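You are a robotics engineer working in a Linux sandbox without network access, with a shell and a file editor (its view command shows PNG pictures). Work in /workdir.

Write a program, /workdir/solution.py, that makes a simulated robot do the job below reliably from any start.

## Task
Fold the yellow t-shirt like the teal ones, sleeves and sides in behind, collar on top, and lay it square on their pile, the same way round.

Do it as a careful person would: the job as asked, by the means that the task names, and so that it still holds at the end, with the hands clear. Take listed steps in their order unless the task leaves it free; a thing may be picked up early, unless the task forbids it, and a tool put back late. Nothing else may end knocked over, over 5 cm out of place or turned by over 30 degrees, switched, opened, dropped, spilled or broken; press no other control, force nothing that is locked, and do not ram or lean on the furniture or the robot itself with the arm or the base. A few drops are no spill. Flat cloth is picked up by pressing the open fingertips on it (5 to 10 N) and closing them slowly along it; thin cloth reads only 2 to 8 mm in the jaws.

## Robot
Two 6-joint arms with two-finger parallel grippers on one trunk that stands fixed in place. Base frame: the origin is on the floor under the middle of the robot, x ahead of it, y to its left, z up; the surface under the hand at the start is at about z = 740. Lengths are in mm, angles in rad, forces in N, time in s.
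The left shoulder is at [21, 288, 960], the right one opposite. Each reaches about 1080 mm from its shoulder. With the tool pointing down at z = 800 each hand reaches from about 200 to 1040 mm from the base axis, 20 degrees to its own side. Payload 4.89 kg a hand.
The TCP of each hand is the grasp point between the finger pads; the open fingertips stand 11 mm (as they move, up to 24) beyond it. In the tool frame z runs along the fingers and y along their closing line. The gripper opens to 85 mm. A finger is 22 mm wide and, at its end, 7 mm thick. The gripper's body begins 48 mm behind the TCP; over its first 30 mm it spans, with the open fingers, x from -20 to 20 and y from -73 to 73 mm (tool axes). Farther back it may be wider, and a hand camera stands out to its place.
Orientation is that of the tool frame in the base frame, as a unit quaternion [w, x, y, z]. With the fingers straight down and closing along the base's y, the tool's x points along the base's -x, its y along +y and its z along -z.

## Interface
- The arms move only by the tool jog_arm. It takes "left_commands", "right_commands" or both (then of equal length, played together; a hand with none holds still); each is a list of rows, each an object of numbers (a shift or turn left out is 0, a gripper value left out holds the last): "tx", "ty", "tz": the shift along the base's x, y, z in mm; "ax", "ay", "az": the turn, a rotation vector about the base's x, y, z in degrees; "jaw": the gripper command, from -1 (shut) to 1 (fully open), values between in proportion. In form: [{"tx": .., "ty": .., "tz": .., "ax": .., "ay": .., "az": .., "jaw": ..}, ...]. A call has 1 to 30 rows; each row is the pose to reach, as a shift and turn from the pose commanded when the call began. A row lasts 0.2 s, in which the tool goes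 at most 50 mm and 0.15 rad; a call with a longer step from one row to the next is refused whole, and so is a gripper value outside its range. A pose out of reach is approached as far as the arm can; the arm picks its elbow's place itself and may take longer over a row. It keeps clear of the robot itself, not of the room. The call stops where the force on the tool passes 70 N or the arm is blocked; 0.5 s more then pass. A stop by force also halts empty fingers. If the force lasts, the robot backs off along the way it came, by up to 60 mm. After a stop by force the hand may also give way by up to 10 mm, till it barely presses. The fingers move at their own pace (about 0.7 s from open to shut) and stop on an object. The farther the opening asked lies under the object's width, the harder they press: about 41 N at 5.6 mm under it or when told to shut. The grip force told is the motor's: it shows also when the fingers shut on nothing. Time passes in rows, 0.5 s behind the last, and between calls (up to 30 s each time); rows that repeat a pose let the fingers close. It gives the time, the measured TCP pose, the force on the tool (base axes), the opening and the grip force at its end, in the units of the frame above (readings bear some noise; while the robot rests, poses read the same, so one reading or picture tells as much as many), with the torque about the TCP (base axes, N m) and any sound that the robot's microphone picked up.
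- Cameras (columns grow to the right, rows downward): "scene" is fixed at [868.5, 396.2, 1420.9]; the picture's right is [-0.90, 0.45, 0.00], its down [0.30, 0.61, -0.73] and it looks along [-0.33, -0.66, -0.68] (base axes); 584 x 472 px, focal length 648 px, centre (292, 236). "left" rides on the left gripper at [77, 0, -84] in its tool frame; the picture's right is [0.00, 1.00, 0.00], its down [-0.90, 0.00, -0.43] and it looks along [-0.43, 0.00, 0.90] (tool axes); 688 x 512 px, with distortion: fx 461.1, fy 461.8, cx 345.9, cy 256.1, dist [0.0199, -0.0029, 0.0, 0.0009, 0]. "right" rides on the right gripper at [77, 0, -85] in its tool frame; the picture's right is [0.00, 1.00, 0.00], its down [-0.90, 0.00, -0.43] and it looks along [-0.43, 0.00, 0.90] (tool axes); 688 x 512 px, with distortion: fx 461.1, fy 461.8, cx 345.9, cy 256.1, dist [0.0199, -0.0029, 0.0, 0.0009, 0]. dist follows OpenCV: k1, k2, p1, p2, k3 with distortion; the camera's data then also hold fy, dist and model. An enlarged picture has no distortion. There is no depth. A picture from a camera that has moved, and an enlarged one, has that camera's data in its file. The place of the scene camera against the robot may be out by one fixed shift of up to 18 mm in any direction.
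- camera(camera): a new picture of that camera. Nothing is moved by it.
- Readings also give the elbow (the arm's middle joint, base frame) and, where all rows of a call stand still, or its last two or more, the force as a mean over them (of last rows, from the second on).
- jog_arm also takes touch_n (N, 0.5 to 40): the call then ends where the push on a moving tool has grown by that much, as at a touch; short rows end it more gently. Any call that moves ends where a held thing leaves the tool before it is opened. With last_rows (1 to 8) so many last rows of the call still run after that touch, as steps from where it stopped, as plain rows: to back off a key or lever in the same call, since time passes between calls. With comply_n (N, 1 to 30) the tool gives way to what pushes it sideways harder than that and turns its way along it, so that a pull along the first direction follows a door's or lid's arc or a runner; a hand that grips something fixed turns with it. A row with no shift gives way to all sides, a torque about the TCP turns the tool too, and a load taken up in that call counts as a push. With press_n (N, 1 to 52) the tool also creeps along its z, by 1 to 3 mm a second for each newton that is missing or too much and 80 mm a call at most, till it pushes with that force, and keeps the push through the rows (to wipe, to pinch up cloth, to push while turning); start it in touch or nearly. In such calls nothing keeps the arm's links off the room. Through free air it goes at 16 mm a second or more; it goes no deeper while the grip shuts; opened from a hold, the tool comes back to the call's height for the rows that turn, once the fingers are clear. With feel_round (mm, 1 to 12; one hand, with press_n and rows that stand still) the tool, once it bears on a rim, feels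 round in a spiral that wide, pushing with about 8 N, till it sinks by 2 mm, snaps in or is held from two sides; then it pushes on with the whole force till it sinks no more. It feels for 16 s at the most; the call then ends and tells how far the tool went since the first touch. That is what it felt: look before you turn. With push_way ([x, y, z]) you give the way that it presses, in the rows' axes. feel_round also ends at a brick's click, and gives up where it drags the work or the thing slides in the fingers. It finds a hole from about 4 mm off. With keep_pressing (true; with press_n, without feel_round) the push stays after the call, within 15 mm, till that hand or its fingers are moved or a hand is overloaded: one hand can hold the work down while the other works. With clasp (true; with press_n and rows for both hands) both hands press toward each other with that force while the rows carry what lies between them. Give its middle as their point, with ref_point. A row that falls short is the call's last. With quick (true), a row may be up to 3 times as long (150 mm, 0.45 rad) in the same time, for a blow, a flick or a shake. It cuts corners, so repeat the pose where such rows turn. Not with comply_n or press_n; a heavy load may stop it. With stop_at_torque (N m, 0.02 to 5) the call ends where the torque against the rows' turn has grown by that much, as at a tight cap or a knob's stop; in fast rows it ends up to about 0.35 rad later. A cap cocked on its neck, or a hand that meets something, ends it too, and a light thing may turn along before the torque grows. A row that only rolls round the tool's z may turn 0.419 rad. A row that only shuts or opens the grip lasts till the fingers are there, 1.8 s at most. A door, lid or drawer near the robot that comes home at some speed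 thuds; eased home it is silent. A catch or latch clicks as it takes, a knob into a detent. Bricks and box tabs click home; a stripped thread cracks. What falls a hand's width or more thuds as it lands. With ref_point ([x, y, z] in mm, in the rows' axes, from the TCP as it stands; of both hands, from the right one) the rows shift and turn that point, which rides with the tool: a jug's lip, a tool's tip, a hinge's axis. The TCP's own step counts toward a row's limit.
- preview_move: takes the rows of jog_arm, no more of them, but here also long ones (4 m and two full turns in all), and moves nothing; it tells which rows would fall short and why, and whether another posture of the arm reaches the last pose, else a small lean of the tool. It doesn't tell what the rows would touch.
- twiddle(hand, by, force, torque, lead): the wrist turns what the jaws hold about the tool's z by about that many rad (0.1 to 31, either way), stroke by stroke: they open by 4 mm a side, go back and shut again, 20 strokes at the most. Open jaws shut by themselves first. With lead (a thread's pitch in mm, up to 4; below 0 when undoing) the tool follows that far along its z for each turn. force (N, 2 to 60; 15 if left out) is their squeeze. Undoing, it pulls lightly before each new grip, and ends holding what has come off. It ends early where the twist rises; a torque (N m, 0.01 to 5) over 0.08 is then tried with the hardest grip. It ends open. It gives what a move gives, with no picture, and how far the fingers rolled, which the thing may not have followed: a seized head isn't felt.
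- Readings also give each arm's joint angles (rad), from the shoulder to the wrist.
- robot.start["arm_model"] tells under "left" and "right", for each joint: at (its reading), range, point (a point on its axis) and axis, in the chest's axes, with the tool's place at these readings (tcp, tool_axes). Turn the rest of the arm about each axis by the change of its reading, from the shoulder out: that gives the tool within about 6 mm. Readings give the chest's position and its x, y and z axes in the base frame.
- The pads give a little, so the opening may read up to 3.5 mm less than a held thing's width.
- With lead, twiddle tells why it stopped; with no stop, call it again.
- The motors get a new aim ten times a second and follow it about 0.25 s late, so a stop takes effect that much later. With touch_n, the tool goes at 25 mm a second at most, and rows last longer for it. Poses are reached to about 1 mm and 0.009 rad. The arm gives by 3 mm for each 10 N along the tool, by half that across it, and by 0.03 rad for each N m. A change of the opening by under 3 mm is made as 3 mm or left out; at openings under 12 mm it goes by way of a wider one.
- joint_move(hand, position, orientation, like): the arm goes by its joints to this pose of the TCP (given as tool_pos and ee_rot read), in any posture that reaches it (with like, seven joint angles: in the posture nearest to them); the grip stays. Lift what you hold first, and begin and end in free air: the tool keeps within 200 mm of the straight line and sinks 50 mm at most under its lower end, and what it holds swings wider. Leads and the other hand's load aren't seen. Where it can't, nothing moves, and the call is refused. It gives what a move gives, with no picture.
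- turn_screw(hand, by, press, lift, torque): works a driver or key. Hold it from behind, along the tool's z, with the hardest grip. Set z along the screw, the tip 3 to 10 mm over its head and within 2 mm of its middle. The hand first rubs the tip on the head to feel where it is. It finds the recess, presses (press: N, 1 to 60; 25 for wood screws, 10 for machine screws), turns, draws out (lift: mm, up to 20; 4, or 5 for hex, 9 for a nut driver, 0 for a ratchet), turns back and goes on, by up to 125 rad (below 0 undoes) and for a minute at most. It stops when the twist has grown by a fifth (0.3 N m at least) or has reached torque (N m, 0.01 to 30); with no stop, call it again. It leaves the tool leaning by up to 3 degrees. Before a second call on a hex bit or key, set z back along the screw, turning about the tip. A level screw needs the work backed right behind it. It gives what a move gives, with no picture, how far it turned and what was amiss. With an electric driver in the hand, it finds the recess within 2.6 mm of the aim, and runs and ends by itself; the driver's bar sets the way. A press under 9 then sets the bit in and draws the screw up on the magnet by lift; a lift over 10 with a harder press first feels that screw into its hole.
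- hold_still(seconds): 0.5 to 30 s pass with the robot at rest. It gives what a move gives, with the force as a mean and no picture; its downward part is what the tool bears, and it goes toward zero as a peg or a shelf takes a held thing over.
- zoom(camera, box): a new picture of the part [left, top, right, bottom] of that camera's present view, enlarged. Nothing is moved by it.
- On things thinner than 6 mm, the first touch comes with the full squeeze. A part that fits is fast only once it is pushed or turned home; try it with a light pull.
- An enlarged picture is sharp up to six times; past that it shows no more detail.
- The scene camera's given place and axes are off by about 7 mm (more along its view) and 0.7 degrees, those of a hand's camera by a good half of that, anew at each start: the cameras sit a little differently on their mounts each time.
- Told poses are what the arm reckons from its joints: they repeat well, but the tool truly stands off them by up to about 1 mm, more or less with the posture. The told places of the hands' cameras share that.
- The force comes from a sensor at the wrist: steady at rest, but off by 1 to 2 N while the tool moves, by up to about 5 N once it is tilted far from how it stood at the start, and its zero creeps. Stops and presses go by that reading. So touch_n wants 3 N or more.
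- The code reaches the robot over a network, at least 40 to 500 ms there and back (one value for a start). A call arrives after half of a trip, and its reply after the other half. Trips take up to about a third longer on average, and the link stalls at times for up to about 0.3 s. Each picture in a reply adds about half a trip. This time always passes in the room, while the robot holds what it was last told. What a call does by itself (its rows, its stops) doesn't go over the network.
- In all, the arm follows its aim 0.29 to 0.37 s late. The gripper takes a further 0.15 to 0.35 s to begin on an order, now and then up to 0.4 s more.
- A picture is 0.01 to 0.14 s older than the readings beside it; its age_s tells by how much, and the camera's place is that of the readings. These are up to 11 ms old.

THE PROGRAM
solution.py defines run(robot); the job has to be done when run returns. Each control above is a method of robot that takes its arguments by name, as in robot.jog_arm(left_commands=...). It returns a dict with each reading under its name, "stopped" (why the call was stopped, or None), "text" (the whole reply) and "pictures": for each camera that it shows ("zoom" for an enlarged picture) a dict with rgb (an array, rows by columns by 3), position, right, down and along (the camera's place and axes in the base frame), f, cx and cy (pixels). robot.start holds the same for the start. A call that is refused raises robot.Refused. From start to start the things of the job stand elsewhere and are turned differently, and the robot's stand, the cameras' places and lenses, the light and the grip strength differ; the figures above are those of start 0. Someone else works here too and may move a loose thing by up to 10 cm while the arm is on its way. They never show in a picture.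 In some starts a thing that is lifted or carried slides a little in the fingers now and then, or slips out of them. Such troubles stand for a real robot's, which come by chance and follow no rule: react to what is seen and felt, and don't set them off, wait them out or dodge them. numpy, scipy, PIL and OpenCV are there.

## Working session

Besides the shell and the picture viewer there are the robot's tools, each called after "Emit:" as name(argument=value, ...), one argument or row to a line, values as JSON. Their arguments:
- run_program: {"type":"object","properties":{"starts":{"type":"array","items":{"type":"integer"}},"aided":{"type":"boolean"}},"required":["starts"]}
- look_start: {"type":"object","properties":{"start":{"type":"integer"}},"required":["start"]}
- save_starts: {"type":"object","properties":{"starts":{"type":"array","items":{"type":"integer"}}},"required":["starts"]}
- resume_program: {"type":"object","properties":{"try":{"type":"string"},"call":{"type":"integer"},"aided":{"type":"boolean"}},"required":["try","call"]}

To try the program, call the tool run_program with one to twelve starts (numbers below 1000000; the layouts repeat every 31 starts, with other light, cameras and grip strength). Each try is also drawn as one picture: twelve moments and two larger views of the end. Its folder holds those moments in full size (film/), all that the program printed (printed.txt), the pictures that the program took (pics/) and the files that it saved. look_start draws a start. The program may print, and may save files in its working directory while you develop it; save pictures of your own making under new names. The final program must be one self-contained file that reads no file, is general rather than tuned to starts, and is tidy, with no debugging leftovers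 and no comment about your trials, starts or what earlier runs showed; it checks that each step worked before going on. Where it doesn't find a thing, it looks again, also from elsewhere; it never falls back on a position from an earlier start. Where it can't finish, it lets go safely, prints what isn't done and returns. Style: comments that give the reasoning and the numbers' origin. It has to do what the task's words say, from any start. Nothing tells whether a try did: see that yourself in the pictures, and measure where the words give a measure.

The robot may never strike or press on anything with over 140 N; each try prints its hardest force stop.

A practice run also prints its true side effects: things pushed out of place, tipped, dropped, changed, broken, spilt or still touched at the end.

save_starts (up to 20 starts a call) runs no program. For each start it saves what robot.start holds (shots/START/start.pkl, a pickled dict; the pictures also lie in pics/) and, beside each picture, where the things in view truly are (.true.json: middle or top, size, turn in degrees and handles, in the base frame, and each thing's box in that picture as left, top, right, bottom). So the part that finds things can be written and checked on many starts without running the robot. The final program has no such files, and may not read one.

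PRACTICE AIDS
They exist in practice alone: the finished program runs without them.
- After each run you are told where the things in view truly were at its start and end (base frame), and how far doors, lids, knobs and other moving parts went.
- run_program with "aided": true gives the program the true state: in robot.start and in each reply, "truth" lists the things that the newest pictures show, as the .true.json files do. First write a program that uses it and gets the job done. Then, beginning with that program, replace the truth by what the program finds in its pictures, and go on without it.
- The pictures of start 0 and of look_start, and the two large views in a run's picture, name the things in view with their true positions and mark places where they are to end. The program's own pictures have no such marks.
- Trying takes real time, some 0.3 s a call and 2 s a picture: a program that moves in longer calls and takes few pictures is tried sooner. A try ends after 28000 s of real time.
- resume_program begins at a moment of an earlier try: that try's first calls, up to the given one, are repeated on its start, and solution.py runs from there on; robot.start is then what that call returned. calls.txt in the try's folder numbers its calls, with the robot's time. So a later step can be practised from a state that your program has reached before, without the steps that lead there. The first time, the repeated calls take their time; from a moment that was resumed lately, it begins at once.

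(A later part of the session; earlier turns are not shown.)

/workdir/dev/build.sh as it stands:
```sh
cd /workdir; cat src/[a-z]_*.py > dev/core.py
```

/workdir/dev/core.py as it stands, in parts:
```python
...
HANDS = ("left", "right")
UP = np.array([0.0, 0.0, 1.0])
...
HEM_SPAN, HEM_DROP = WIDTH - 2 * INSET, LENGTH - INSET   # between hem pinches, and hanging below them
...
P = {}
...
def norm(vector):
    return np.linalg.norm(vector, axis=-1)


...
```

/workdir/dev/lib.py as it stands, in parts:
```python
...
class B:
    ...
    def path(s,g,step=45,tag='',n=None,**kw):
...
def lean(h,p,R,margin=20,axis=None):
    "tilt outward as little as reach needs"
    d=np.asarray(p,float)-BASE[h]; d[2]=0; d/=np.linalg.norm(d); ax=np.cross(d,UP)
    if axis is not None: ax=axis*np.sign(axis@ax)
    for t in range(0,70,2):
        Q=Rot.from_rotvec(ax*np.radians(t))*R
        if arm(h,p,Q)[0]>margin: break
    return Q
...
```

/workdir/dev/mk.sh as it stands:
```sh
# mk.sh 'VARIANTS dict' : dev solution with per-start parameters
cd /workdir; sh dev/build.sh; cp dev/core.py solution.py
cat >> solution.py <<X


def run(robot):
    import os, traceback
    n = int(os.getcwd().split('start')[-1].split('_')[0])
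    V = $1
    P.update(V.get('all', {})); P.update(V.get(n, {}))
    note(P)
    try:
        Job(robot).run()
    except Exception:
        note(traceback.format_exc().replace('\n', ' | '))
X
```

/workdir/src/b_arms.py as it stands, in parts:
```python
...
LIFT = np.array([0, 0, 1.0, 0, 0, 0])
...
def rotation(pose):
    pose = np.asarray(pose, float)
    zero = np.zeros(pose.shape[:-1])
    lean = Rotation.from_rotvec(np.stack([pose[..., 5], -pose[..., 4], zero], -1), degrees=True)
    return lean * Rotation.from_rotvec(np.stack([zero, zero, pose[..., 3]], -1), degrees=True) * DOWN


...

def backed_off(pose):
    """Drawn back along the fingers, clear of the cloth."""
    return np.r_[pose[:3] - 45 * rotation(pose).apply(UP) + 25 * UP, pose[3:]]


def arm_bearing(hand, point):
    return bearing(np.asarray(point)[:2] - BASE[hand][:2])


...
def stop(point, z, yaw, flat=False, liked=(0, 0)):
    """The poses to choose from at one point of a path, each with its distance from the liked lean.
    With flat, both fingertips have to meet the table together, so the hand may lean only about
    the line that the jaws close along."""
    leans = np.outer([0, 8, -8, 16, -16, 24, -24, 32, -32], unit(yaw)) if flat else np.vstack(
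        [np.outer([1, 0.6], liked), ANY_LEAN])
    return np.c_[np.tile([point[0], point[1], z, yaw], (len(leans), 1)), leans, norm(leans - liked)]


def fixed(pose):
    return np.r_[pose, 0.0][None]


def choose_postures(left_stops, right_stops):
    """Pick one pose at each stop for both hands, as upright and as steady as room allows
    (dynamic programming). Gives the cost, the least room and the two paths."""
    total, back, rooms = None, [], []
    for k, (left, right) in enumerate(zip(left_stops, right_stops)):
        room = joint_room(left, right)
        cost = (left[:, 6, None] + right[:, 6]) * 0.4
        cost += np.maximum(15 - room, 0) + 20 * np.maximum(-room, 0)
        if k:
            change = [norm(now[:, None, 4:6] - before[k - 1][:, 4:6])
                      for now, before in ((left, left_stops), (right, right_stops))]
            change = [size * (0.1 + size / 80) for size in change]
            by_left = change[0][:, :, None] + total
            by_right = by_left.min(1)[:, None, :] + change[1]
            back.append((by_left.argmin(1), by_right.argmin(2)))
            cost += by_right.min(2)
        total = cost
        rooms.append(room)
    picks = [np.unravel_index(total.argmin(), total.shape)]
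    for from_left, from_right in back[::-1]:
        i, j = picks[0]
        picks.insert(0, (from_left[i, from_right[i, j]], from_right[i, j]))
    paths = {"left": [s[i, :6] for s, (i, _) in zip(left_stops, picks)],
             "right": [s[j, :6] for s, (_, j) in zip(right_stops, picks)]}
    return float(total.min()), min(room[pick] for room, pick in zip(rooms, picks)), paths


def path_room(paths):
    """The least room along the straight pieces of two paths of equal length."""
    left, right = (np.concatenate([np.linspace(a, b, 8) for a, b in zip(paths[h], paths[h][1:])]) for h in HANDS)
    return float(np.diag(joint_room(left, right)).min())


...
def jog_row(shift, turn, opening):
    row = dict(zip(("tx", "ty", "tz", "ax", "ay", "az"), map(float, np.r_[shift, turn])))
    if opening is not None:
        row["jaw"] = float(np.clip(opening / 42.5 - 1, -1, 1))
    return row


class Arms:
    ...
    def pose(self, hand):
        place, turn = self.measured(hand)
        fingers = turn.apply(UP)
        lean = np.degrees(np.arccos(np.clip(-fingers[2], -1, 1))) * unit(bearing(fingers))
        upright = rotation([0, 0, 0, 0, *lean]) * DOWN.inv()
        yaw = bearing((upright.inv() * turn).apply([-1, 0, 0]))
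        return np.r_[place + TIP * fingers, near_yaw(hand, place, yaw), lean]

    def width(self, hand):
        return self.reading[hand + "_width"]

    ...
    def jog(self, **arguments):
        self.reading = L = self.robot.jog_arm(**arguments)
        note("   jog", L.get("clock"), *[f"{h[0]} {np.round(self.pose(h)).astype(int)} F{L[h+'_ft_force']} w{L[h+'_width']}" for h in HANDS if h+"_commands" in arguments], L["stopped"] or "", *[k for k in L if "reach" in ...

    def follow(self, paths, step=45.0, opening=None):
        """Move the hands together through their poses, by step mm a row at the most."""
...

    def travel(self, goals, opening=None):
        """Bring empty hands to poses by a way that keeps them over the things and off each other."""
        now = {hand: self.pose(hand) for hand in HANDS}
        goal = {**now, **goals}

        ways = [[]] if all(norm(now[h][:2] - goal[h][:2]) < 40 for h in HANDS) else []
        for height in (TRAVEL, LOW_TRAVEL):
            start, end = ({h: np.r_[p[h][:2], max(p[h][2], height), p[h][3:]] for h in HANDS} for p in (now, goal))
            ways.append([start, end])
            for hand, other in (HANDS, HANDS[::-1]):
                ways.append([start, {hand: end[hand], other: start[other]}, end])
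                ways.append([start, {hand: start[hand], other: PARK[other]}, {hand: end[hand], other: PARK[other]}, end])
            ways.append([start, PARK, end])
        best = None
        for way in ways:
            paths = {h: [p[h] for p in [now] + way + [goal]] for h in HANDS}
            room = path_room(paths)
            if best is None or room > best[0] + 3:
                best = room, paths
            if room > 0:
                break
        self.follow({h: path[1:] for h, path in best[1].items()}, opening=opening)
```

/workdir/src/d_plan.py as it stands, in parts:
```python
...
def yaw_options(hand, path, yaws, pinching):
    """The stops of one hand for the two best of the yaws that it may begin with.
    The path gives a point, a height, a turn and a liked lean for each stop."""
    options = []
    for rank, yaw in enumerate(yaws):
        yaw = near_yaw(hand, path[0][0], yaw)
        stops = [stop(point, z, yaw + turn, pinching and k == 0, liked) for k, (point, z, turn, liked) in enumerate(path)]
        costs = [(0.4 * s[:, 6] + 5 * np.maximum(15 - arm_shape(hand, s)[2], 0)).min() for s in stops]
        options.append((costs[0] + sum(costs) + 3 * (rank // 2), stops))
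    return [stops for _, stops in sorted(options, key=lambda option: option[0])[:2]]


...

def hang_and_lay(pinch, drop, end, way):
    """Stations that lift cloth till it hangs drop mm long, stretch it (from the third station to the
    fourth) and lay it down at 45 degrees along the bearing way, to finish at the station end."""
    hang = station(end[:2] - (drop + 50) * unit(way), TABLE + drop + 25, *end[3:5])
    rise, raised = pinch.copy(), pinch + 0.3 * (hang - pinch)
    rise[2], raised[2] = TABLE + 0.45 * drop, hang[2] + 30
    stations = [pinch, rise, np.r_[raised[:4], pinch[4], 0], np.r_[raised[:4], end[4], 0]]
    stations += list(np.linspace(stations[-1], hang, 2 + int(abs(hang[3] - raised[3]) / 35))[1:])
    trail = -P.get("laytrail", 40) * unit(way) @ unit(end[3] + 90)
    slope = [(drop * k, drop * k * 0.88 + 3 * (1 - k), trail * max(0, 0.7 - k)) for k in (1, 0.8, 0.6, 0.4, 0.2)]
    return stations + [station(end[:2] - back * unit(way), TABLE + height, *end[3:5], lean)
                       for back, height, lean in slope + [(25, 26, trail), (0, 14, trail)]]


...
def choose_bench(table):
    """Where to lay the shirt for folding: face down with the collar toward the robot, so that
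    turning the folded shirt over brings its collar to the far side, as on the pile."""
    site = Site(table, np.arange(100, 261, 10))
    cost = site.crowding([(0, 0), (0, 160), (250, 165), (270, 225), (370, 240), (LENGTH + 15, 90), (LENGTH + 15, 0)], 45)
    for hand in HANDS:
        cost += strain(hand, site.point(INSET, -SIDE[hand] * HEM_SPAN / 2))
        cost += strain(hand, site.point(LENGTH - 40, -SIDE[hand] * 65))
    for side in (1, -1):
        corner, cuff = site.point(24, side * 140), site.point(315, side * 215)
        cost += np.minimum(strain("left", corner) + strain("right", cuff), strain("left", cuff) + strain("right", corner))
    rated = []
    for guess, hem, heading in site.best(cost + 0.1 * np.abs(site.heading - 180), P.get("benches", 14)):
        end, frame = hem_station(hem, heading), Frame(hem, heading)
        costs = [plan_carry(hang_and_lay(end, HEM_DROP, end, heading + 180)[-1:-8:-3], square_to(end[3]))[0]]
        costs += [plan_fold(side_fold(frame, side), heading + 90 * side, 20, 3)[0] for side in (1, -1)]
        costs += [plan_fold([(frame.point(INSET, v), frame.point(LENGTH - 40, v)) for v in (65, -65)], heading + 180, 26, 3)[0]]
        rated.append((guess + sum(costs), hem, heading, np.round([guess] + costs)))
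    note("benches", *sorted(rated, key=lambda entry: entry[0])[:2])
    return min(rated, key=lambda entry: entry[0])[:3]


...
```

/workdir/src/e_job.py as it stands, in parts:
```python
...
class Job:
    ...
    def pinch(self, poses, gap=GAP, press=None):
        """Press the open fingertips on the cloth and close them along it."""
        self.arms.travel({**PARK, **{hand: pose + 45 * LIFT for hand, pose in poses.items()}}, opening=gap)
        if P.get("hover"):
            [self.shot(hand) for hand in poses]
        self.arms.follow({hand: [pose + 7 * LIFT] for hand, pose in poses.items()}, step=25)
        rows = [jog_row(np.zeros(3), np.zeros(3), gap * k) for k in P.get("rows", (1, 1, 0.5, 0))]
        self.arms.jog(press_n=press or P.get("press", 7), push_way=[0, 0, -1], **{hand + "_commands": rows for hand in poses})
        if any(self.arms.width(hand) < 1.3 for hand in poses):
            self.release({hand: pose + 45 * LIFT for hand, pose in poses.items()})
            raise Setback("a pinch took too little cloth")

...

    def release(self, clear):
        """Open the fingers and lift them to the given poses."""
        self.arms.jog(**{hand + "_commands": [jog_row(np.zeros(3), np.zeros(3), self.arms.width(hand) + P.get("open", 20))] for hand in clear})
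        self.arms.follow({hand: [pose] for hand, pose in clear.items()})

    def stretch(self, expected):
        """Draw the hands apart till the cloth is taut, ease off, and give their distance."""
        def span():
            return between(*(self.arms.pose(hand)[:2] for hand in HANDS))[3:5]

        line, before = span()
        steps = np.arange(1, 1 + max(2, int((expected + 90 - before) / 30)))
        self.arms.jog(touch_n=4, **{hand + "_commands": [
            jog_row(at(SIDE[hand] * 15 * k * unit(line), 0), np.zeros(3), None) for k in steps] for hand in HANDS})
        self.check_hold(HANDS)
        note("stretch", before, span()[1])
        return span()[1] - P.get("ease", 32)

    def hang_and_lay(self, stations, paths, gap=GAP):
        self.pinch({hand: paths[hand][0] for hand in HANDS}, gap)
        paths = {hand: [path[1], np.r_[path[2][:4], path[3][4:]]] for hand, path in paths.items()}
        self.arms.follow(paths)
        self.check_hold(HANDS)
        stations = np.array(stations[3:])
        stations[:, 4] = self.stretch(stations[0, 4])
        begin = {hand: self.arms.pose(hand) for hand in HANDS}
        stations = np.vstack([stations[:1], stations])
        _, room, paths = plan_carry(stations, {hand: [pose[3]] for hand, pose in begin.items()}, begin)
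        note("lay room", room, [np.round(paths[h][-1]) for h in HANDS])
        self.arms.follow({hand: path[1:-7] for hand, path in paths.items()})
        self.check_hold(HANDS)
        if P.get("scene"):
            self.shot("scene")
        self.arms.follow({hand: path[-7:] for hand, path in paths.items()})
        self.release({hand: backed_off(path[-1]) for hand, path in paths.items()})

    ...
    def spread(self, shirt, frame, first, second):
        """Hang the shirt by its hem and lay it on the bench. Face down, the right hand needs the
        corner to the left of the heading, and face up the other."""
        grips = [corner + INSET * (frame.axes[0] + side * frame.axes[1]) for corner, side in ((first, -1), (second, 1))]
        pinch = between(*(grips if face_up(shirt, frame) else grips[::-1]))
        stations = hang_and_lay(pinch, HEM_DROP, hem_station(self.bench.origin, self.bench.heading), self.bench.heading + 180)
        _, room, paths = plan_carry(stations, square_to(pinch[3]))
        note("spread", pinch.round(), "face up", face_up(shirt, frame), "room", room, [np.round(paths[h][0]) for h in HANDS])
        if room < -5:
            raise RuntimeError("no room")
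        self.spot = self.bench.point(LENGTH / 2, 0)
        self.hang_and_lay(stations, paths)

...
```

```bash
cd /tmp; sed -i "s/a\[0\] in('stack','spread','open','lay room')/a[0] in('stack','spread','open','lay room','fold','SETBACK')/" /workdir/dev/dry.py; export OMP_NUM_THREADS=1; (python /workdir/dev/dry.py "[4,7]" > /tmp/b1 2>&1 & python /workdir/dev/dry.py "[2,16]" "dict(byfold=1,tilt=20)" > /tmp/b2 2>&1; wait); cut -c1-220 /tmp/b1 /tmp/b2
```

```text
    ('open', ([693.84814883,  87.04814908]), ([828.88626999, -84.09319036]), 'room', (13.860327941453761), 'to', ([500.,   0.]), -90.0, [([694.,  87., 740., -52.,   0.,  -0.]), ([829., -84., 740., -52.,   0.,  -0.])])
    ('lay room', (16.330589294433594), [([ 278., -305.,  754.,    0.,  -20.,   20.]), ([ 722., -305.,  754.,   -0.,    0.,   28.])])
    ('spread', ([500., -19., 740.,   0., 267.,   0.]), 'face up', np.True_, 'room', (15.081331906867149), [([634., -19., 740.,   0.,   0.,   0.]), ([367., -19., 740.,   0.,   0.,   0.])])
    ('lay room', (15.081331906867149), [([762.,  -2., 754.,  90., -14.,   0.]), ([ 762., -278.,  754.,   90.,  -28.,    0.])])
    ('fold', [[[757.0, -281.0], [756.0, -172.0]], [[473.0, -305.0], [472.0, -177.0]]], 'right', 33, (24.004594117541046), [([ 473., -305.,  740.,    0.,    0.,    0.]), ([ 472., -177.,  760.,    0.,    0.,  -42.]), ([ 75
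    ('fold', [[[755.0, -61.0], [755.0, -48.0]], [[463.0, -59.0], [463.0, -31.0]]], 'right', 33, (24.004594117541046), [([ 463.,  -59.,  740., -180.,   -0.,   -0.]), ([ 463.,  -31.,  760., -180.,   -0.,   42.]), ([755., -
    ('fold', [[[764.0, -211.0], [392.0, -214.0]], [[767.0, -67.0], [391.0, -70.0]]], 'right', 47, (26.834793903958285), [([767., -67., 740., -90.,   0.,  -0.]), ([391., -70., 766., -90.,  42.,   0.]), ([ 764., -211.,  74
    ('stack', ([ 400., -134.,  740.,   90.,  138.,    0.]), 'room', (8.40770738122933), [([399., -65., 740., -90.,   0.,  -0.]), ([567., 285., 804., -99., -39.,   7.]), ([ 400., -203.,  740.,   90.,   -0.,    0.]), ([545
4 worst 1 robot s 157 cpu 18
    ('open', ([727.59262598, 206.48328145]), ([761.53088575,  -4.16970762]), 'room', (13.793380737304688), 'to', ([480.,   0.]), -90.0, [([728., 206., 740., -81.,   0.,  -0.]), ([762.,  -4., 740., -81.,   0.,  -0.])])
    ('lay room', (13.793380737304688), [([ 258., -305.,  754.,   -0.,  -20.,   20.]), ([ 702., -305.,  754.,   -0.,    0.,   24.])])
    ('spread', ([480., -19., 740.,   0., 267.,   0.]), 'face up', np.True_, 'room', (15.081331906867149), [([614., -19., 740.,   0.,   0.,   0.]), ([347., -19., 740.,   0.,   0.,   0.])])
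    ('lay room', (15.081331906867149), [([762.,  -2., 754.,  90., -14.,   0.]), ([ 762., -278.,  754.,   90.,  -28.,    0.])])
    ('fold', [[[757.0, -281.0], [756.0, -172.0]], [[473.0, -305.0], [472.0, -177.0]]], 'right', 33, (24.004594117541046), [([ 473., -305.,  740.,    0.,    0.,    0.]), ([ 472., -177.,  760.,    0.,    0.,  -42.]), ([ 75
    ('fold', [[[755.0, -61.0], [755.0, -48.0]], [[463.0, -59.0], [463.0, -31.0]]], 'right', 33, (24.004594117541046), [([ 463.,  -59.,  740., -180.,   -0.,   -0.]), ([ 463.,  -31.,  760., -180.,   -0.,   42.]), ([755., -
    ('fold', [[[764.0, -211.0], [392.0, -214.0]], [[767.0, -67.0], [391.0, -70.0]]], 'right', 47, (26.834793903958285), [([767., -67., 740., -90.,   0.,  -0.]), ([391., -70., 766., -90.,  42.,   0.]), ([ 764., -211.,  74
    ('stack', ([ 400., -134.,  740.,   90.,  138.,    0.]), 'room', (14.086881359622055), [([399., -65., 740., -90.,   0.,  -0.]), ([625., 361., 804., -80., -39.,  -7.]), ([ 400., -203.,  740.,   90.,   -0.,    0.]), ([6
7 worst 1 robot s 156 cpu 20
    ('open', ([688.91912075, -33.81051938]), ([ 820.14541704, -207.31023447]), 'room', (8.80615234375), 'to', ([440., -20.]), -90.0, [([689., -34., 740., -53.,   0.,  -0.]), ([ 820., -207.,  740.,  -53.,    0.,   -0.])])
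    ('lay room', (3.2953696196705096), [([ 218., -325.,  754.,    0.,  -28.,    0.]), ([ 662., -325.,  754.,   -0.,    0.,   40.])])
    ('spread', ([440., -39., 740.,   0., 267.,   0.]), 'face up', np.True_, 'room', (14.23174011984969), [([ 574.,  -39.,  740., -180.,   -0.,   -0.]), ([307., -39., 740.,   0.,   0.,   0.])])
    ('lay room', (14.231740119849633), [([583.,  95., 754., -40., -26., -31.]), ([794., -82., 754., 140., -10., -10.])])
    ('fold', [[[793.0, -88.0], [709.0, -19.0]], [[629.0, -321.0], [530.0, -239.0]]], 'left', 33, (24.004594117541046), [([793., -88., 740.,  50.,   0.,   0.]), ([709., -19., 760.,  50.,  32., -27.]), ([ 629., -321.,  740
    ('fold', [[[623.0, 52.0], [614.0, 60.0]], [[434.0, -170.0], [413.0, -153.0]]], 'left', 33, (21.128122595416414), [([ 623.,   52.,  740., -130.,   -0.,   -0.]), ([ 614.,   60.,  760., -130.,  -32.,   27.]), ([ 434., -
    ('fold', [[[744.0, -38.0], [508.0, -325.0]], [[636.0, 57.0], [396.0, -233.0]]], 'right', 66, (14.003000319926343), [([636.,  57., 740., -40.,   0.,  -0.]), ([ 396., -233.,  766.,  -40.,   27.,   32.]), ([744., -38., 
    ('stack', ([691.,  11., 740., 140., 145.,   0.]), 'room', (-1.4015133923761383), [([635.,  56., 740., -40.,   0.,  -0.]), ([175., 233., 804., -89., -28.,   0.]), ([746., -35., 740., 140.,  -0.,   0.]), ([179.,  89., 
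2 worst -4 robot s 161 cpu 20
    ('open', ([682.49086686, 113.66630707]), ([798.90577033, -60.9470809 ]), 'room', (16.648834228515625), 'to', ([440.,   0.]), -90.0, [([682., 114., 740., -56.,   0.,  -0.]), ([799., -61., 740., -56.,   0.,  -0.])])
    ('lay room', (16.648834228515625), [([ 218., -305.,  754.,   -0.,  -14.,    0.]), ([ 662., -305.,  754.,   -0.,    0.,   28.])])
    ('spread', ([440., -19., 740.,   0., 267.,   0.]), 'face up', np.True_, 'room', (12.945874003378663), [([574., -19., 740.,   0.,   0.,   0.]), ([307., -19., 740.,   0.,   0.,   0.])])
    ('lay room', (12.945874003378663), [([862.,  98., 754.,  90., -10., -10.]), ([ 862., -178.,  754.,   90.,  -14.,    0.])])
   LOW -7 ['spread', 'hang_and_lay', 'release', 'follow'] 1 2 [([870, 106, 823, 90, -10, -10], 10), ([873, -178, 823, 90, -14, 0], -7)]
   LOW -7 ['find_shirt', 'look', 'travel', 'follow'] 0 17 [([870, 106, 823, 90, -10, -10], 10), ([873, -178, 823, 90, -14, 0], -7)]
    ('fold', [[[857.0, -181.0], [856.0, -72.0]], [[573.0, -205.0], [572.0, -77.0]]], 'right', 48, (19.217774906795853), [([ 573., -205.,  740.,    0.,    0.,    0.]), ([572., -77., 760.,   0.,   0., -42.]), ([ 857., -181
    ('fold', [[[855.0, 39.0], [855.0, 52.0]], [[563.0, 41.0], [563.0, 69.0]]], 'right', 48, (24.004594117541046), [([563.,  41., 740.,   0.,   0.,   0.]), ([563.,  69., 760.,   0.,  -0.,  42.]), ([855.,  39., 740.,   0.,
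    ('fold', [[[864.0, -111.0], [492.0, -114.0]], [[867.0, 33.0], [491.0, 30.0]]], 'right', 33, (22.473232559630333), [([867.,  33., 740., -90.,   0.,  -0.]), ([491.,  30., 766., -90.,  42.,   0.]), ([ 864., -111.,  740.
    ('stack', ([867., -39., 740.,  90., 145.,   0.]), 'room', (-11.755786107116137), [([866.,  33., 740., -90.,   0.,  -0.]), ([124., 280., 804., -88.,   0.,  28.]), ([ 867., -111.,  740.,   90.,   -0.,    0.]), ([128., 
   LOW -18 ['stack', 'pinch', 'travel', 'follow'] 14 18 [([819, 104, 842, -76, -17, 0], 1), ([831, -102, 864, 79, -18, 0], -18)]
   LOW -36 ['stack', 'pinch', 'travel', 'follow'] 15 18 [([843, 69, 828, -83, -19, 0], -36), ([849, -106, 839, 85, -19, 0], -33)]
   LOW -75 ['stack', 'pinch', 'travel', 'follow'] 16 18 [([866, 33, 815, -90, -20, 0], -75), ([867, -111, 815, 90, -20, 0], -49)]
   LOW -73 ['stack', 'pinch', 'travel', 'follow'] 17 18 [([866, 33, 802, -90, -20, 0], -73), ([867, -111, 802, 90, -20, 0], -47)]
   LOW -70 ['run', 'stack', 'pinch', 'follow'] 0 2 [([866, 33, 783, -90, -20, 0], -70), ([867, -111, 783, 90, -20, 0], -44)]
   LOW -68 ['run', 'stack', 'pinch', 'follow'] 1 2 [([866, 33, 764, -90, -20, 0], -68), ([867, -111, 764, 90, -20, 0], -42)]
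   LOW -68 ['dry', 'run', 'stack', 'pinch'] 0 4 [([866, 33, 764, -90, -20, 0], -68), ([867, -111, 764, 90, -20, 0], -42)]
   LOW -68 ['dry', 'run', 'stack', 'pinch'] 1 4 [([866, 33, 764, -90, -20, 0], -68), ([867, -111, 764, 90, -20, 0], -42)]
   LOW -68 ['dry', 'run', 'stack', 'pinch'] 2 4 [([866, 33, 764, -90, -20, 0], -68), ([867, -111, 764, 90, -20, 0], -42)]
   LOW -68 ['dry', 'run', 'stack', 'pinch'] 3 4 [([866, 33, 764, -90, -20, 0], -68), ([867, -111, 764, 90, -20, 0], -42)]
   LOW -48 ['dry', 'run', 'stack', 'follow'] 0 19 [([853, 33, 790, -90, -17, 0], -48), ([854, -111, 790, 90, -17, 0], -21)]
   LOW -29 ['dry', 'run', 'stack', 'follow'] 1 19 [([840, 33, 815, -90, -15, 0], -29), ([841, -112, 815, 90, -15, 0], -1)]
   LOW -10 ['dry', 'run', 'stack', 'follow'] 2 19 [([827, 33, 841, -90, -12, 0], -10), ([828, -112, 841, 90, -12, 0], 19)]
   LOW -12 ['dry', 'run', 'stack', 'follow'] 28 29 [([124, 280, 804, -88, 0, 28], -12), ([128, 135, 804, 92, 28, 0], -12)]
   LOW -12 ['dry', 'run', 'stack', 'release'] 0 1 [([124, 280, 804, -88, 0, 28], -12), ([128, 135, 804, 92, 28, 0], -12)]
16 worst -75 robot s 146 cpu 24
```

```bash
cd /workdir; python - <<'X'
s=open('src/b_arms.py').read()
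s=s.replace('''    """The poses to choose from at one point of a path, each with its distance from the liked lean.''','''    """The poses to choose from at one point of a path, each with how its lean differs from the liked one.''')
s=s.replace("leans, norm(leans - liked)]","leans, leans - liked]").replace("return np.r_[pose, 0.0][None]","return np.r_[pose, pose[4:]][None]")
s=s.replace("cost = (left[:, 6, None] + right[:, 6]) * 0.4","cost = (norm(left[:, 6:])[:, None] + norm(right[:, 6:])) * 0.4")
s=s.replace("change = [norm(now[:, None, 4:6] - before[k - 1][:, 4:6])","change = [norm(now[:, None, 6:] - before[k - 1][:, 6:])")
s=s.replace("np.outer([1, 0.6], liked)","np.outer([1, 0.75, 0.5], liked)")
s=s.replace("return np.r_[pose, pose[4:]][None]","return np.r_[pose, 0, 0][None]")
open('src/b_arms.py','w').write(s)
s=open('src/d_plan.py').read()
s=s.replace("0.4 * s[:, 6] +","0.4 * norm(s[:, 6:]) +")
s=s.replace("def hang_and_lay(pinch, drop, end, way):","def hang_and_lay(pinch, drop, end, way, lean=0.0):")
s=s.replace('trail = -P.get("laytrail", 40) *','trail = -lean *')
s=s.replace("hang_and_lay(end, HEM_DROP, end, heading + 180)","hang_and_lay(end, HEM_DROP, end, heading + 180, 40)")
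open('src/d_plan.py','w').write(s)
s=open('src/e_job.py').read()
s=s.replace("self.bench.heading), self.bench.heading + 180)","self.bench.heading), self.bench.heading + 180, P.get('laytrail', 40))")
open('src/e_job.py','w').write(s)
X
sh dev/mk.sh "{'all':dict(scene=1,hover=1), 0:dict(), 3:dict(sgap=70,below=55,spress=10), 4:dict(sideways=1), 7:dict(byfold=1,sgap=36), 11:dict(byfold=1,tilt=20,sgap=44), 14:dict(tilt=25,below=40,lean=0), 16:dict(rise=0.65,sideways=1,sgap=60,inside=28), 25:dict(laytrail=55,byfold=1,sideways=1,sgap=40,below=24), 27:dict(sgap=60,below=60,short=10), 30:dict(tilt=35,below=42,sgap=60), 2:dict(), 17:dict(byfold=1,sgap=50,below=22)}"; cd /tmp; export OMP_NUM_THREADS=1; (python /workdir/dev/dry.py "[4,0,3]" > /tmp/b1 2>&1 & python /workdir/dev/dry.py "[16,17,27]" > /tmp/b2 2>&1; wait); grep -E "lay room|LOW|worst|rror" /tmp/b1 /tmp/b2 | cut -c1-220
```

```text
/tmp/b1:    ('lay room', (20.660064697265625), [([ 268., -402.,  754.,  -10.,  -10.,  -10.]), ([ 706., -479.,  754.,  -10.,   -0.,   -0.])])
/tmp/b1:    ('lay room', (10.0843350090787), [([603., 195., 754., -40., -26., -31.]), ([814.,  18., 754., 140.,  -0., -14.])])
/tmp/b1:4 worst -4 robot s 159 cpu 21
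/tmp/b1:    ('lay room', (14.262413024902344), [([ 358., -325.,  754.,   -0.,   -0.,   -0.]), ([ 802., -325.,  754.,   -0.,   -0.,   -0.])])
/tmp/b1:    ('lay room', (15.849108707862229), [([802.,  -2., 754.,  90., -20., -20.]), ([ 802., -278.,  754.,   90.,  -30.,    0.])])
/tmp/b1:   LOW -15 ['spread', 'hang_and_lay', 'release', 'follow'] 1 2 [([817, 13, 819, 90, -20, -20], 3), ([824, -278, 818, 90, -30, 0], -15)]
/tmp/b1:   LOW -15 ['find_shirt', 'look', 'travel', 'follow'] 0 18 [([817, 13, 819, 90, -20, -20], 3), ([824, -278, 818, 90, -30, 0], -15)]
/tmp/b1:   LOW -19 ['run', 'stack', 'release', 'follow'] 1 2 [([824, 252, 869, -97, -28, 0], -19), ([785, 104, 873, 83, 0, 14], 44)]
/tmp/b1:   LOW -19 ['stack', 'look', 'travel', 'follow'] 0 20 [([824, 252, 869, -97, -28, 0], -19), ([785, 104, 873, 83, 0, 14], 44)]
/tmp/b1:   LOW -13 ['stack', 'look', 'travel', 'follow'] 1 20 [([815, 249, 879, -92, -28, 0], -13), ([768, 65, 881, 77, 0, 13], 74)]
/tmp/b1:   LOW -7 ['stack', 'look', 'travel', 'follow'] 2 20 [([807, 247, 890, -87, -27, 0], -7), ([752, 26, 890, 71, 0, 12], 103)]
/tmp/b1:0 worst -19 robot s 156 cpu 24
/tmp/b1:    ('lay room', (13.42987060546875), [([ 338., -305.,  754.,    0.,   -0.,   -0.]), ([ 782., -305.,  754.,   -0.,   -0.,   -0.])])
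/tmp/b1:    raise RuntimeError("no room")
/tmp/b1:RuntimeError: no room
/tmp/b2:    ('lay room', (16.648834228515625), [([ 218., -305.,  754.,   -0.,  -14.,    0.]), ([ 662., -305.,  754.,   -0.,   -0.,   -0.])])
/tmp/b2:    ('lay room', (20.850166882965368), [([806., -41., 754.,  80., -10., -10.]), ([ 758., -313.,  754.,   80.,  -39.,    7.])])
/tmp/b2:   LOW -11 ['spread', 'hang_and_lay', 'release', 'follow'] 1 2 [([814, -33, 823, 80, -10, -10], 10), ([787, -318, 813, 80, -39, 7], -11)]
/tmp/b2:   LOW -12 ['find_shirt', 'look', 'travel', 'follow'] 0 19 [([814, -33, 823, 80, -10, -10], 10), ([787, -318, 815, 80, -39, 7], -12)]
/tmp/b2:16 worst -12 robot s 150 cpu 24
/tmp/b2:    ('lay room', (13.42987060546875), [([ 338., -305.,  754.,   -0.,   -0.,   -0.]), ([ 782., -305.,  754.,   -0.,   -0.,   -0.])])
/tmp/b2:    ('lay room', (14.736966924555531), [([623., 155., 754., -40., -26., -31.]), ([834., -22., 754., 140.,  -0., -14.])])
/tmp/b2:17 worst 0 robot s 153 cpu 22
/tmp/b2:    ('lay room', (11.653472900390625), [([ 318., -305.,  754.,    0.,   -0.,   -0.]), ([ 762., -305.,  754.,   -0.,   -0.,   -0.])])
/tmp/b2:    ('lay room', (14.780400569421886), [([762.,  58., 754.,  90., -20.,   0.]), ([ 762., -218.,  754.,   90.,  -30.,    0.])])
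/tmp/b2:   LOW -10 ['turn_over', 'turn_over', 'release', 'follow'] 1 2 [([361, -10, 824, -90, 42, 0], 88), ([362, -154, 824, 90, 42, 0], -10)]
/tmp/b2:   LOW -6 ['find_shirt', 'look', 'travel', 'follow'] 0 19 [([361, -10, 862, -90, 42, 0], 119), ([362, -154, 862, 90, 42, 0], -6)]
/tmp/b2:27 worst -10 robot s 156 cpu 22
```

```bash
cd /workdir; python - <<'X'
s=open('src/b_arms.py').read()
a=s.index("def backed_off("); b=s.index("def arm_bearing(")
s=s[:a]+s[b:]
s=s.replace('''    def travel(self, goals, opening=None):''','''    def withdraw(self, hands):
        """Draw the fingers back out of the cloth: along their length where there is room, else upward."""
        now = {hand: self.pose(hand) for hand in HANDS}
        options = []
        for share in (1, 0.5, 0, -0.5):
            goal = dict(now)
            for hand in hands:
                back = -45 * share * rotation(now[hand]).apply(UP)[:2]
                goal[hand] = now[hand] + np.r_[back, 60, 0, 0, 0]
            options.append((min(path_room({hand: [now[hand], goal[hand]] for hand in HANDS}), 0) + share, goal))
        goal = max(options, key=lambda option: option[0])[1]
        self.follow({hand: [goal[hand]] for hand in hands})

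    def travel(self, goals, opening=None):''')
open('src/b_arms.py','w').write(s)
s=open('src/e_job.py').read()
s=s.replace("self.release({hand: backed_off(path[-1]) for hand, path in paths.items()})","self.release(HANDS)").replace("self.release({hand: pose + 45 * LIFT for hand, pose in poses.items()})","self.release(poses)")
a=s.index("    def release("); b=s.index("    def stretch(")
s=s[:a]+'''    def release(self, hands):
        self.arms.jog(**{hand + "_commands": [jog_row(np.zeros(3), np.zeros(3), self.arms.width(hand) + P.get("open", 20))]
                         for hand in hands})
        self.arms.withdraw(hands)

'''+s[b:]
open('src/e_job.py','w').write(s)
X
sh dev/build.sh; cd /tmp; export OMP_NUM_THREADS=1; (python /workdir/dev/dry.py "[11,14,25,30,7]" > /tmp/b1 2>&1 & python /workdir/dev/dry.py "[10,20,29,2,27]" > /tmp/b2 2>&1; wait); grep -E "lay room|LOW|worst|rror" /tmp/b1 /tmp/b2 | cut -c1-220
```

```text
/tmp/b1:    ('lay room', (11.653472900390625), [([ 318., -305.,  754.,    0.,   -0.,   -0.]), ([ 762., -305.,  754.,   -0.,   -0.,   -0.])])
/tmp/b1:    ('lay room', (20.850166882965368), [([742., -42., 754.,  90., -14.,   0.]), ([ 742., -318.,  754.,   90.,  -40.,    0.])])
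/tmp/b1:11 worst 7 robot s 157 cpu 23
/tmp/b1:    ('lay room', (5.907344160883326), [([ 318., -305.,  754.,   -0.,   -0.,   -0.]), ([ 762., -305.,  754.,   -0.,   -0.,   -0.])])
/tmp/b1:    ('lay room', (20.850166882965368), [([675., 131., 754., -60., -35., -20.]), ([ 813., -109.,  754.,  120.,  -10.,  -10.])])
/tmp/b1:14 worst 0 robot s 157 cpu 24
/tmp/b1:    ('lay room', (13.42987060546875), [([ 338., -305.,  754.,   -0.,   -0.,   -0.]), ([ 782., -305.,  754.,    0.,   -0.,   -0.])])
/tmp/b1:    ('lay room', (10.827033346248868), [([ 770., -124.,  754.,   70.,  -10.,  -10.]), ([ 676., -384.,  754.,   70.,  -38.,   14.])])
/tmp/b1:25 worst 1 robot s 149 cpu 26
/tmp/b1:    ('lay room', (12.234054565429688), [([ 308., -362.,  754.,  -10.,  -14.,    0.]), ([ 746., -439.,  754.,  -10.,   -0.,   -0.])])
/tmp/b1:    ('lay room', (21.78371597523801), [([822.,  38., 754.,  90., -10., -10.]), ([ 822., -238.,  754.,   90.,  -20.,    0.])])
/tmp/b1:30 worst 4 robot s 157 cpu 24
/tmp/b1:    ('lay room', (18.075698031531488), [([ 258., -305.,  754.,   -0.,  -14.,    0.]), ([ 702., -305.,  754.,   -0.,   -0.,   -0.])])
/tmp/b1:    ('lay room', (20.850166882965368), [([ 770., -104.,  754.,   70.,  -10.,  -10.]), ([ 676., -364.,  754.,   70.,  -38.,   14.])])
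/tmp/b1:7 worst 6 robot s 151 cpu 22
/tmp/b2:    ('lay room', (8.80615234375), [([ 218., -325.,  754.,   -0.,  -14.,    0.]), ([ 662., -325.,  754.,    0.,   -0.,   -0.])])
/tmp/b2:    ('lay room', (7.76826906913135), [([583., 135., 754., -40., -26., -31.]), ([794., -42., 754., 140., -10., -10.])])
/tmp/b2:   LOW -6 ['halve', 'turn_over', 'turn_over', 'follow'] 4 11 [([445, -134, 878, -40, 21, 22], 157), ([556, -226, 876, 140, 14, 21], 26)]
/tmp/b2:   LOW -18 ['halve', 'turn_over', 'turn_over', 'follow'] 5 11 [([434, -147, 865, -40, 22, 25], 141), ([545, -239, 864, 140, 9, 18], 25)]
/tmp/b2:   LOW -8 ['halve', 'turn_over', 'turn_over', 'follow'] 6 11 [([423, -160, 852, -40, 24, 28], 124), ([534, -252, 851, 140, 5, 16], 25)]
/tmp/b2:10 worst -18 robot s 158 cpu 22
/tmp/b2:    ('lay room', (16.648834228515625), [([ 218., -305.,  754.,   -0.,  -14.,    0.]), ([ 662., -305.,  754.,   -0.,   -0.,   -0.])])
/tmp/b2:    ('lay room', (14.103337180381232), [([603., 155., 754., -40., -26., -31.]), ([814., -22., 754., 140.,  -0., -14.])])
/tmp/b2:20 worst 1 robot s 160 cpu 23
/tmp/b2:    ('lay room', (18.058626278747397), [([ 258., -305.,  754.,   -0.,  -14.,    0.]), ([ 702., -305.,  754.,    0.,   -0.,   -0.])])
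/tmp/b2:    ('lay room', (13.07377970696507), [([583., 155., 754., -40., -26., -31.]), ([794., -22., 754., 140., -10., -10.])])
/tmp/b2:29 worst 2 robot s 158 cpu 22
/tmp/b2:    ('lay room', (3.2953696196705096), [([ 218., -325.,  754.,    0.,  -14.,    0.]), ([ 662., -325.,  754.,   -0.,   -0.,   -0.])])
/tmp/b2:    ('lay room', (14.23174011984969), [([583.,  95., 754., -40., -26., -31.]), ([794., -82., 754., 140., -13., -15.])])
/tmp/b2:   LOW -10 ['halve', 'turn_over', 'turn_over', 'follow'] 4 11 [([445, -174, 878, -40, 17, 20], 146), ([556, -266, 876, 140, 14, 21], 15)]
/tmp/b2:   LOW -30 ['halve', 'turn_over', 'turn_over', 'follow'] 5 11 [([434, -187, 865, -40, 20, 24], 134), ([545, -279, 864, 140, 9, 18], 15)]
/tmp/b2:   LOW -15 ['halve', 'turn_over', 'turn_over', 'follow'] 6 11 [([423, -200, 852, -40, 22, 27], 120), ([534, -292, 851, 140, 5, 16], 14)]
/tmp/b2:2 worst -30 robot s 169 cpu 24
/tmp/b2:    ('lay room', (11.653472900390625), [([ 318., -305.,  754.,    0.,   -0.,   -0.]), ([ 762., -305.,  754.,   -0.,   -0.,   -0.])])
/tmp/b2:    ('lay room', (14.780400569421886), [([762.,  58., 754.,  90., -20.,   0.]), ([ 762., -218.,  754.,   90.,  -30.,    0.])])
/tmp/b2:27 worst 4 robot s 156 cpu 26
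```

```bash
cd /workdir; sh dev/mk.sh "{'all':dict(scene=1,hover=1), 4:dict(), 35:dict(sgap=70,below=55,spress=10), 66:dict(sideways=1), 7:dict(byfold=1,sgap=36), 11:dict(byfold=1,tilt=20,sgap=44), 14:dict(tilt=25,below=40,lean=0), 38:dict(rise=0.65,sideways=1,sgap=60,inside=28), 25:dict(laytrail=55,byfold=1,sideways=1,sgap=40,below=24), 27:dict(sgap=60,below=60,short=10), 30:dict(tilt=35,below=42,sgap=60), 42:dict(), 58:dict(byfold=1,sgap=50,below=22)}"
```

```text
(no output)
```

Emit:
run_program(
  starts=[4,35,66,7,11,14,38,25,27,30,42,58],
  aided=true,
)

```text
start 4: the program ran to its end; ended at 239 s after 109 calls; force stops 0; side effects: none; picture: runs/016_start4/film.png
truly, at the start (base frame, mm): yellow t-shirt middle [758.0, -8.0, 772.0], its own corners (two of the hem, then the upper outer ends) [[836.0, 7.0, 741.0], [765.0, -10.0, 741.0], [696.0, 84.0, 741.0], [823.0, -77.0, 741.0]], the middle of its top edge [672.0, 4.0, 745.0], 20% lying open; folded teal t-shirt middle [399.0, 236.0, 750.0], turned -100.0 degrees
truly, at the end (base frame, mm): yellow t-shirt middle [385.0, 242.0, 798.0], its own corners (two of the hem, then the upper outer ends) [[459.0, 260.0, 813.0], [451.0, 222.0, 815.0], [372.0, 271.0, 801.0], [378.0, 202.0, 795.0]], the middle of its top edge [452.0, 221.0, 822.0], 24% lying open; folded teal t-shirt middle [392.0, 243.0, 771.0], turned -99.0 degrees

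start 35: the program ran to its end; ended at 238 s after 107 calls; force stops 0; side effects: none; picture: runs/016_start35/film.png
truly, at the start (base frame, mm): yellow t-shirt middle [758.0, -8.0, 772.0], its own corners (two of the hem, then the upper outer ends) [[836.0, 7.0, 741.0], [765.0, -10.0, 741.0], [696.0, 84.0, 741.0], [823.0, -77.0, 741.0]], the middle of its top edge [672.0, 4.0, 745.0], 20% lying open; folded teal t-shirt middle [392.0, 243.0, 771.0], turned -99.0 degrees; folded teal t-shirt middle [399.0, 236.0, 750.0], turned -100.0 degrees
truly, at the end (base frame, mm): yellow t-shirt middle [351.0, 213.0, 791.0], its own corners (two of the hem, then the upper outer ends) [[425.0, 272.0, 841.0], [430.0, 212.0, 824.0], [280.0, 203.0, 791.0], [308.0, 169.0, 798.0]], the middle of its top edge [287.0, 107.0, 742.0], 32% lying open; folded teal t-shirt middle [392.0, 243.0, 771.0], turned -99.0 degrees; folded teal t-shirt middle [399.0, 236.0, 750.0], turned -100.0 degrees

start 66: the program ran to its end; ended at 240 s after 110 calls; force stops 0; side effects: none; picture: runs/016_start66/film.png
truly, at the start (base frame, mm): yellow t-shirt middle [758.0, -8.0, 772.0], its own corners (two of the hem, then the upper outer ends) [[836.0, 7.0, 741.0], [765.0, -10.0, 741.0], [696.0, 84.0, 741.0], [823.0, -77.0, 741.0]], the middle of its top edge [672.0, 4.0, 745.0], 20% lying open
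truly, at the end (base frame, mm): yellow t-shirt middle [379.0, 275.0, 798.0], its own corners (two of the hem, then the upper outer ends) [[444.0, 275.0, 823.0], [385.0, 183.0, 814.0], [376.0, 285.0, 809.0], [350.0, 257.0, 803.0]], the middle of its top edge [373.0, 355.0, 814.0], 26% lying open; folded teal t-shirt middle [392.0, 243.0, 771.0], turned -99.0 degrees

start 7: the program ran to its end; ended at 255 s after 107 calls; force stops 0; side effects: none; picture: runs/016_start7/film.png
truly, at the start (base frame, mm): yellow t-shirt middle [739.0, 98.0, 772.0], its own corners (two of the hem, then the upper outer ends) [[814.0, 73.0, 741.0], [744.0, 93.0, 741.0], [730.0, 208.0, 741.0], [761.0, 7.0, 741.0]], the middle of its top edge [669.0, 151.0, 745.0], 21% lying open; folded teal t-shirt middle [477.0, 267.0, 771.0], turned -81.0 degrees; folded teal t-shirt middle [485.0, 275.0, 750.0], turned -82.0 degrees
truly, at the end (base frame, mm): yellow t-shirt middle [472.0, 256.0, 792.0], its own corners (two of the hem, then the upper outer ends) [[506.0, 350.0, 785.0], [537.0, 182.0, 755.0], [560.0, 217.0, 792.0], [516.0, 269.0, 788.0]], the middle of its top edge [594.0, 297.0, 781.0], 36% lying open

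start 11: the program ran to its end; ended at 239 s after 111 calls; force stops 0; side effects: none; picture: runs/016_start11/film.png
truly, at the start (base frame, mm): yellow t-shirt middle [760.0, -36.0, 772.0], its own corners (two of the hem, then the upper outer ends) [[839.0, -36.0, 741.0], [766.0, -40.0, 741.0], [715.0, 65.0, 741.0], [810.0, -116.0, 741.0]], the middle of its top edge [677.0, -9.0, 745.0], 21% lying open; folded teal t-shirt middle [483.0, 187.0, 771.0], turned -111.0 degrees; folded teal t-shirt middle [488.0, 188.0, 750.0], turned -112.0 degrees
truly, at the end (base frame, mm): yellow t-shirt middle [473.0, 188.0, 797.0], its own corners (two of the hem, then the upper outer ends) [[595.0, 222.0, 787.0], [534.0, 108.0, 793.0], [503.0, 169.0, 796.0], [534.0, 178.0, 799.0]], the middle of its top edge [576.0, 146.0, 783.0], 30% lying open; folded teal t-shirt middle [483.0, 187.0, 771.0], turned -111.0 degrees; folded teal t-shirt middle [488.0, 188.0, 750.0], turned -112.0 degrees

start 14: the program ran to its end; ended at 280 s after 107 calls; force stops 0; side effects: none; picture: runs/016_start14/film.png
truly, at the start (base frame, mm): yellow t-shirt middle [804.0, -56.0, 772.0], its own corners (two of the hem, then the upper outer ends) [[882.0, -46.0, 741.0], [811.0, -59.0, 741.0], [748.0, 40.0, 741.0], [863.0, -129.0, 741.0]], the middle of its top edge [719.0, -38.0, 745.0], 20% lying open; folded teal t-shirt middle [507.0, 213.0, 771.0], turned -67.0 degrees
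truly, at the end (base frame, mm): yellow t-shirt middle [479.0, -214.0, 754.0], its own corners (two of the hem, then the upper outer ends) [[357.0, -198.0, 742.0], [363.0, -232.0, 742.0], [438.0, -210.0, 752.0], [485.0, -169.0, 752.0]], the middle of its top edge [381.0, -229.0, 741.0], 27% lying open; folded teal t-shirt middle [507.0, 213.0, 771.0], turned -67.0 degrees

start 38: the program ran to its end; ended at 230 s after 109 calls; force stops 0; side effects: none; picture: runs/016_start38/film.png
truly, at the start (base frame, mm): yellow t-shirt middle [739.0, 99.0, 772.0], its own corners (two of the hem, then the upper outer ends) [[814.0, 73.0, 741.0], [744.0, 93.0, 741.0], [730.0, 209.0, 741.0], [761.0, 7.0, 741.0]], the middle of its top edge [669.0, 151.0, 745.0], 21% lying open; folded teal t-shirt middle [477.0, 268.0, 771.0], turned -81.0 degrees; folded teal t-shirt middle [485.0, 275.0, 750.0], turned -82.0 degrees
truly, at the end (base frame, mm): yellow t-shirt middle [437.0, 218.0, 787.0], its own corners (two of the hem, then the upper outer ends) [[463.0, 318.0, 827.0], [497.0, 217.0, 813.0], [361.0, 204.0, 778.0], [377.0, 167.0, 784.0]], the middle of its top edge [371.0, 97.0, 742.0], 33% lying open; folded teal t-shirt middle [477.0, 268.0, 771.0], turned -81.0 degrees

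start 25: the program ran to its end; ended at 281 s after 109 calls; force stops 0; side effects: none; picture: runs/016_start25/film.png
truly, at the start (base frame, mm): yellow t-shirt middle [777.0, 29.0, 772.0], its own corners (two of the hem, then the upper outer ends) [[852.0, 55.0, 741.0], [784.0, 28.0, 741.0], [702.0, 110.0, 741.0], [851.0, -30.0, 741.0]], the middle of its top edge [690.0, 28.0, 745.0], 21% lying open; folded teal t-shirt middle [484.0, 227.0, 771.0], turned -93.0 degrees; folded teal t-shirt middle [491.0, 226.0, 750.0], turned -94.0 degrees
truly, at the end (base frame, mm): yellow t-shirt middle [487.0, 221.0, 792.0], its own corners (two of the hem, then the upper outer ends) [[504.0, 336.0, 744.0], [535.0, 139.0, 785.0], [564.0, 194.0, 789.0], [576.0, 253.0, 782.0]], the middle of its top edge [608.0, 204.0, 751.0], 36% lying open

start 27: the program ran to its end; ended at 97 s after 39 calls; force stops 0; side effects: gift tee is still touched; picture: runs/016_start27/film.png
truly, at the start (base frame, mm): yellow t-shirt middle [713.0, 157.0, 772.0], its own corners (two of the hem, then the upper outer ends) [[792.0, 151.0, 741.0], [719.0, 153.0, 741.0], [676.0, 261.0, 741.0], [757.0, 74.0, 741.0]], the middle of its top edge [633.0, 190.0, 745.0], 21% lying open; folded teal t-shirt middle [373.0, 345.0, 771.0], turned -84.0 degrees; folded teal t-shirt middle [382.0, 351.0, 750.0], turned -85.0 degrees
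truly, at the end (base frame, mm): yellow t-shirt middle [299.0, -167.0, 939.0], its own corners (two of the hem, then the upper outer ends) [[311.0, -89.0, 909.0], [355.0, -128.0, 1195.0], [311.0, -257.0, 897.0], [290.0, -194.0, 749.0]], the middle of its top edge [190.0, -222.0, 817.0], 18% lying open

start 30: the program ran to its end; ended at 73 s after 29 calls; force stops 0; side effects: none; picture: runs/016_start30/film.png
truly, at the start (base frame, mm): yellow t-shirt middle [747.0, -3.0, 772.0], its own corners (two of the hem, then the upper outer ends) [[825.0, 12.0, 741.0], [754.0, -5.0, 741.0], [686.0, 89.0, 741.0], [811.0, -72.0, 741.0]], the middle of its top edge [661.0, 9.0, 745.0], 21% lying open; folded teal t-shirt middle [412.0, 297.0, 771.0], turned -88.0 degrees; folded teal t-shirt middle [422.0, 300.0, 750.0], turned -89.0 degrees
truly, at the end (base frame, mm): yellow t-shirt middle [540.0, -313.0, 747.0], its own corners (two of the hem, then the upper outer ends) [[713.0, -139.0, 742.0], [407.0, -102.0, 751.0], [297.0, -354.0, 750.0], [758.0, -442.0, 750.0]], the middle of its top edge [543.0, -318.0, 742.0], 71% lying open; sample bouquet middle [925.0, -645.0, 851.0], turned -90.0 degrees

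start 42: the program ran to its end; ended at 109 s after 37 calls; force stops 0; side effects: gift tee is still touched; picture: runs/016_start42/film.png
truly, at the start (base frame, mm): yellow t-shirt middle [760.0, -36.0, 772.0], its own corners (two of the hem, then the upper outer ends) [[839.0, -36.0, 741.0], [766.0, -40.0, 741.0], [715.0, 65.0, 741.0], [810.0, -116.0, 741.0]], the middle of its top edge [677.0, -9.0, 745.0], 21% lying open; folded teal t-shirt middle [483.0, 187.0, 771.0], turned -111.0 degrees; folded teal t-shirt middle [488.0, 188.0, 750.0], turned -112.0 degrees
truly, at the end (base frame, mm): yellow t-shirt middle [641.0, 22.0, 943.0], its own corners (two of the hem, then the upper outer ends) [[634.0, 15.0, 1200.0], [548.0, 1.0, 938.0], [649.0, 63.0, 747.0], [692.0, -28.0, 890.0]], the middle of its top edge [726.0, 45.0, 791.0], 14% lying open

start 58: the program ran to its end; ended at 228 s after 103 calls; force stops 0; side effects: gift tee is still touched; picture: runs/016_start58/film.png
truly, at the start (base frame, mm): yellow t-shirt middle [713.0, 157.0, 772.0], its own corners (two of the hem, then the upper outer ends) [[792.0, 151.0, 741.0], [719.0, 153.0, 741.0], [676.0, 261.0, 741.0], [757.0, 74.0, 741.0]], the middle of its top edge [633.0, 190.0, 745.0], 21% lying open; folded teal t-shirt middle [373.0, 345.0, 771.0], turned -84.0 degrees; folded teal t-shirt middle [382.0, 351.0, 750.0], turned -85.0 degrees
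truly, at the end (base frame, mm): yellow t-shirt middle [344.0, 347.0, 803.0], its own corners (two of the hem, then the upper outer ends) [[435.0, 417.0, 787.0], [438.0, 319.0, 786.0], [338.0, 381.0, 807.0], [349.0, 371.0, 788.0]], the middle of its top edge [446.0, 343.0, 802.0], 21% lying open; folded teal t-shirt middle [373.0, 345.0, 771.0], turned -84.0 degrees; folded teal t-shirt middle [382.0, 351.0, 750.0], turned -85.0 degrees
```

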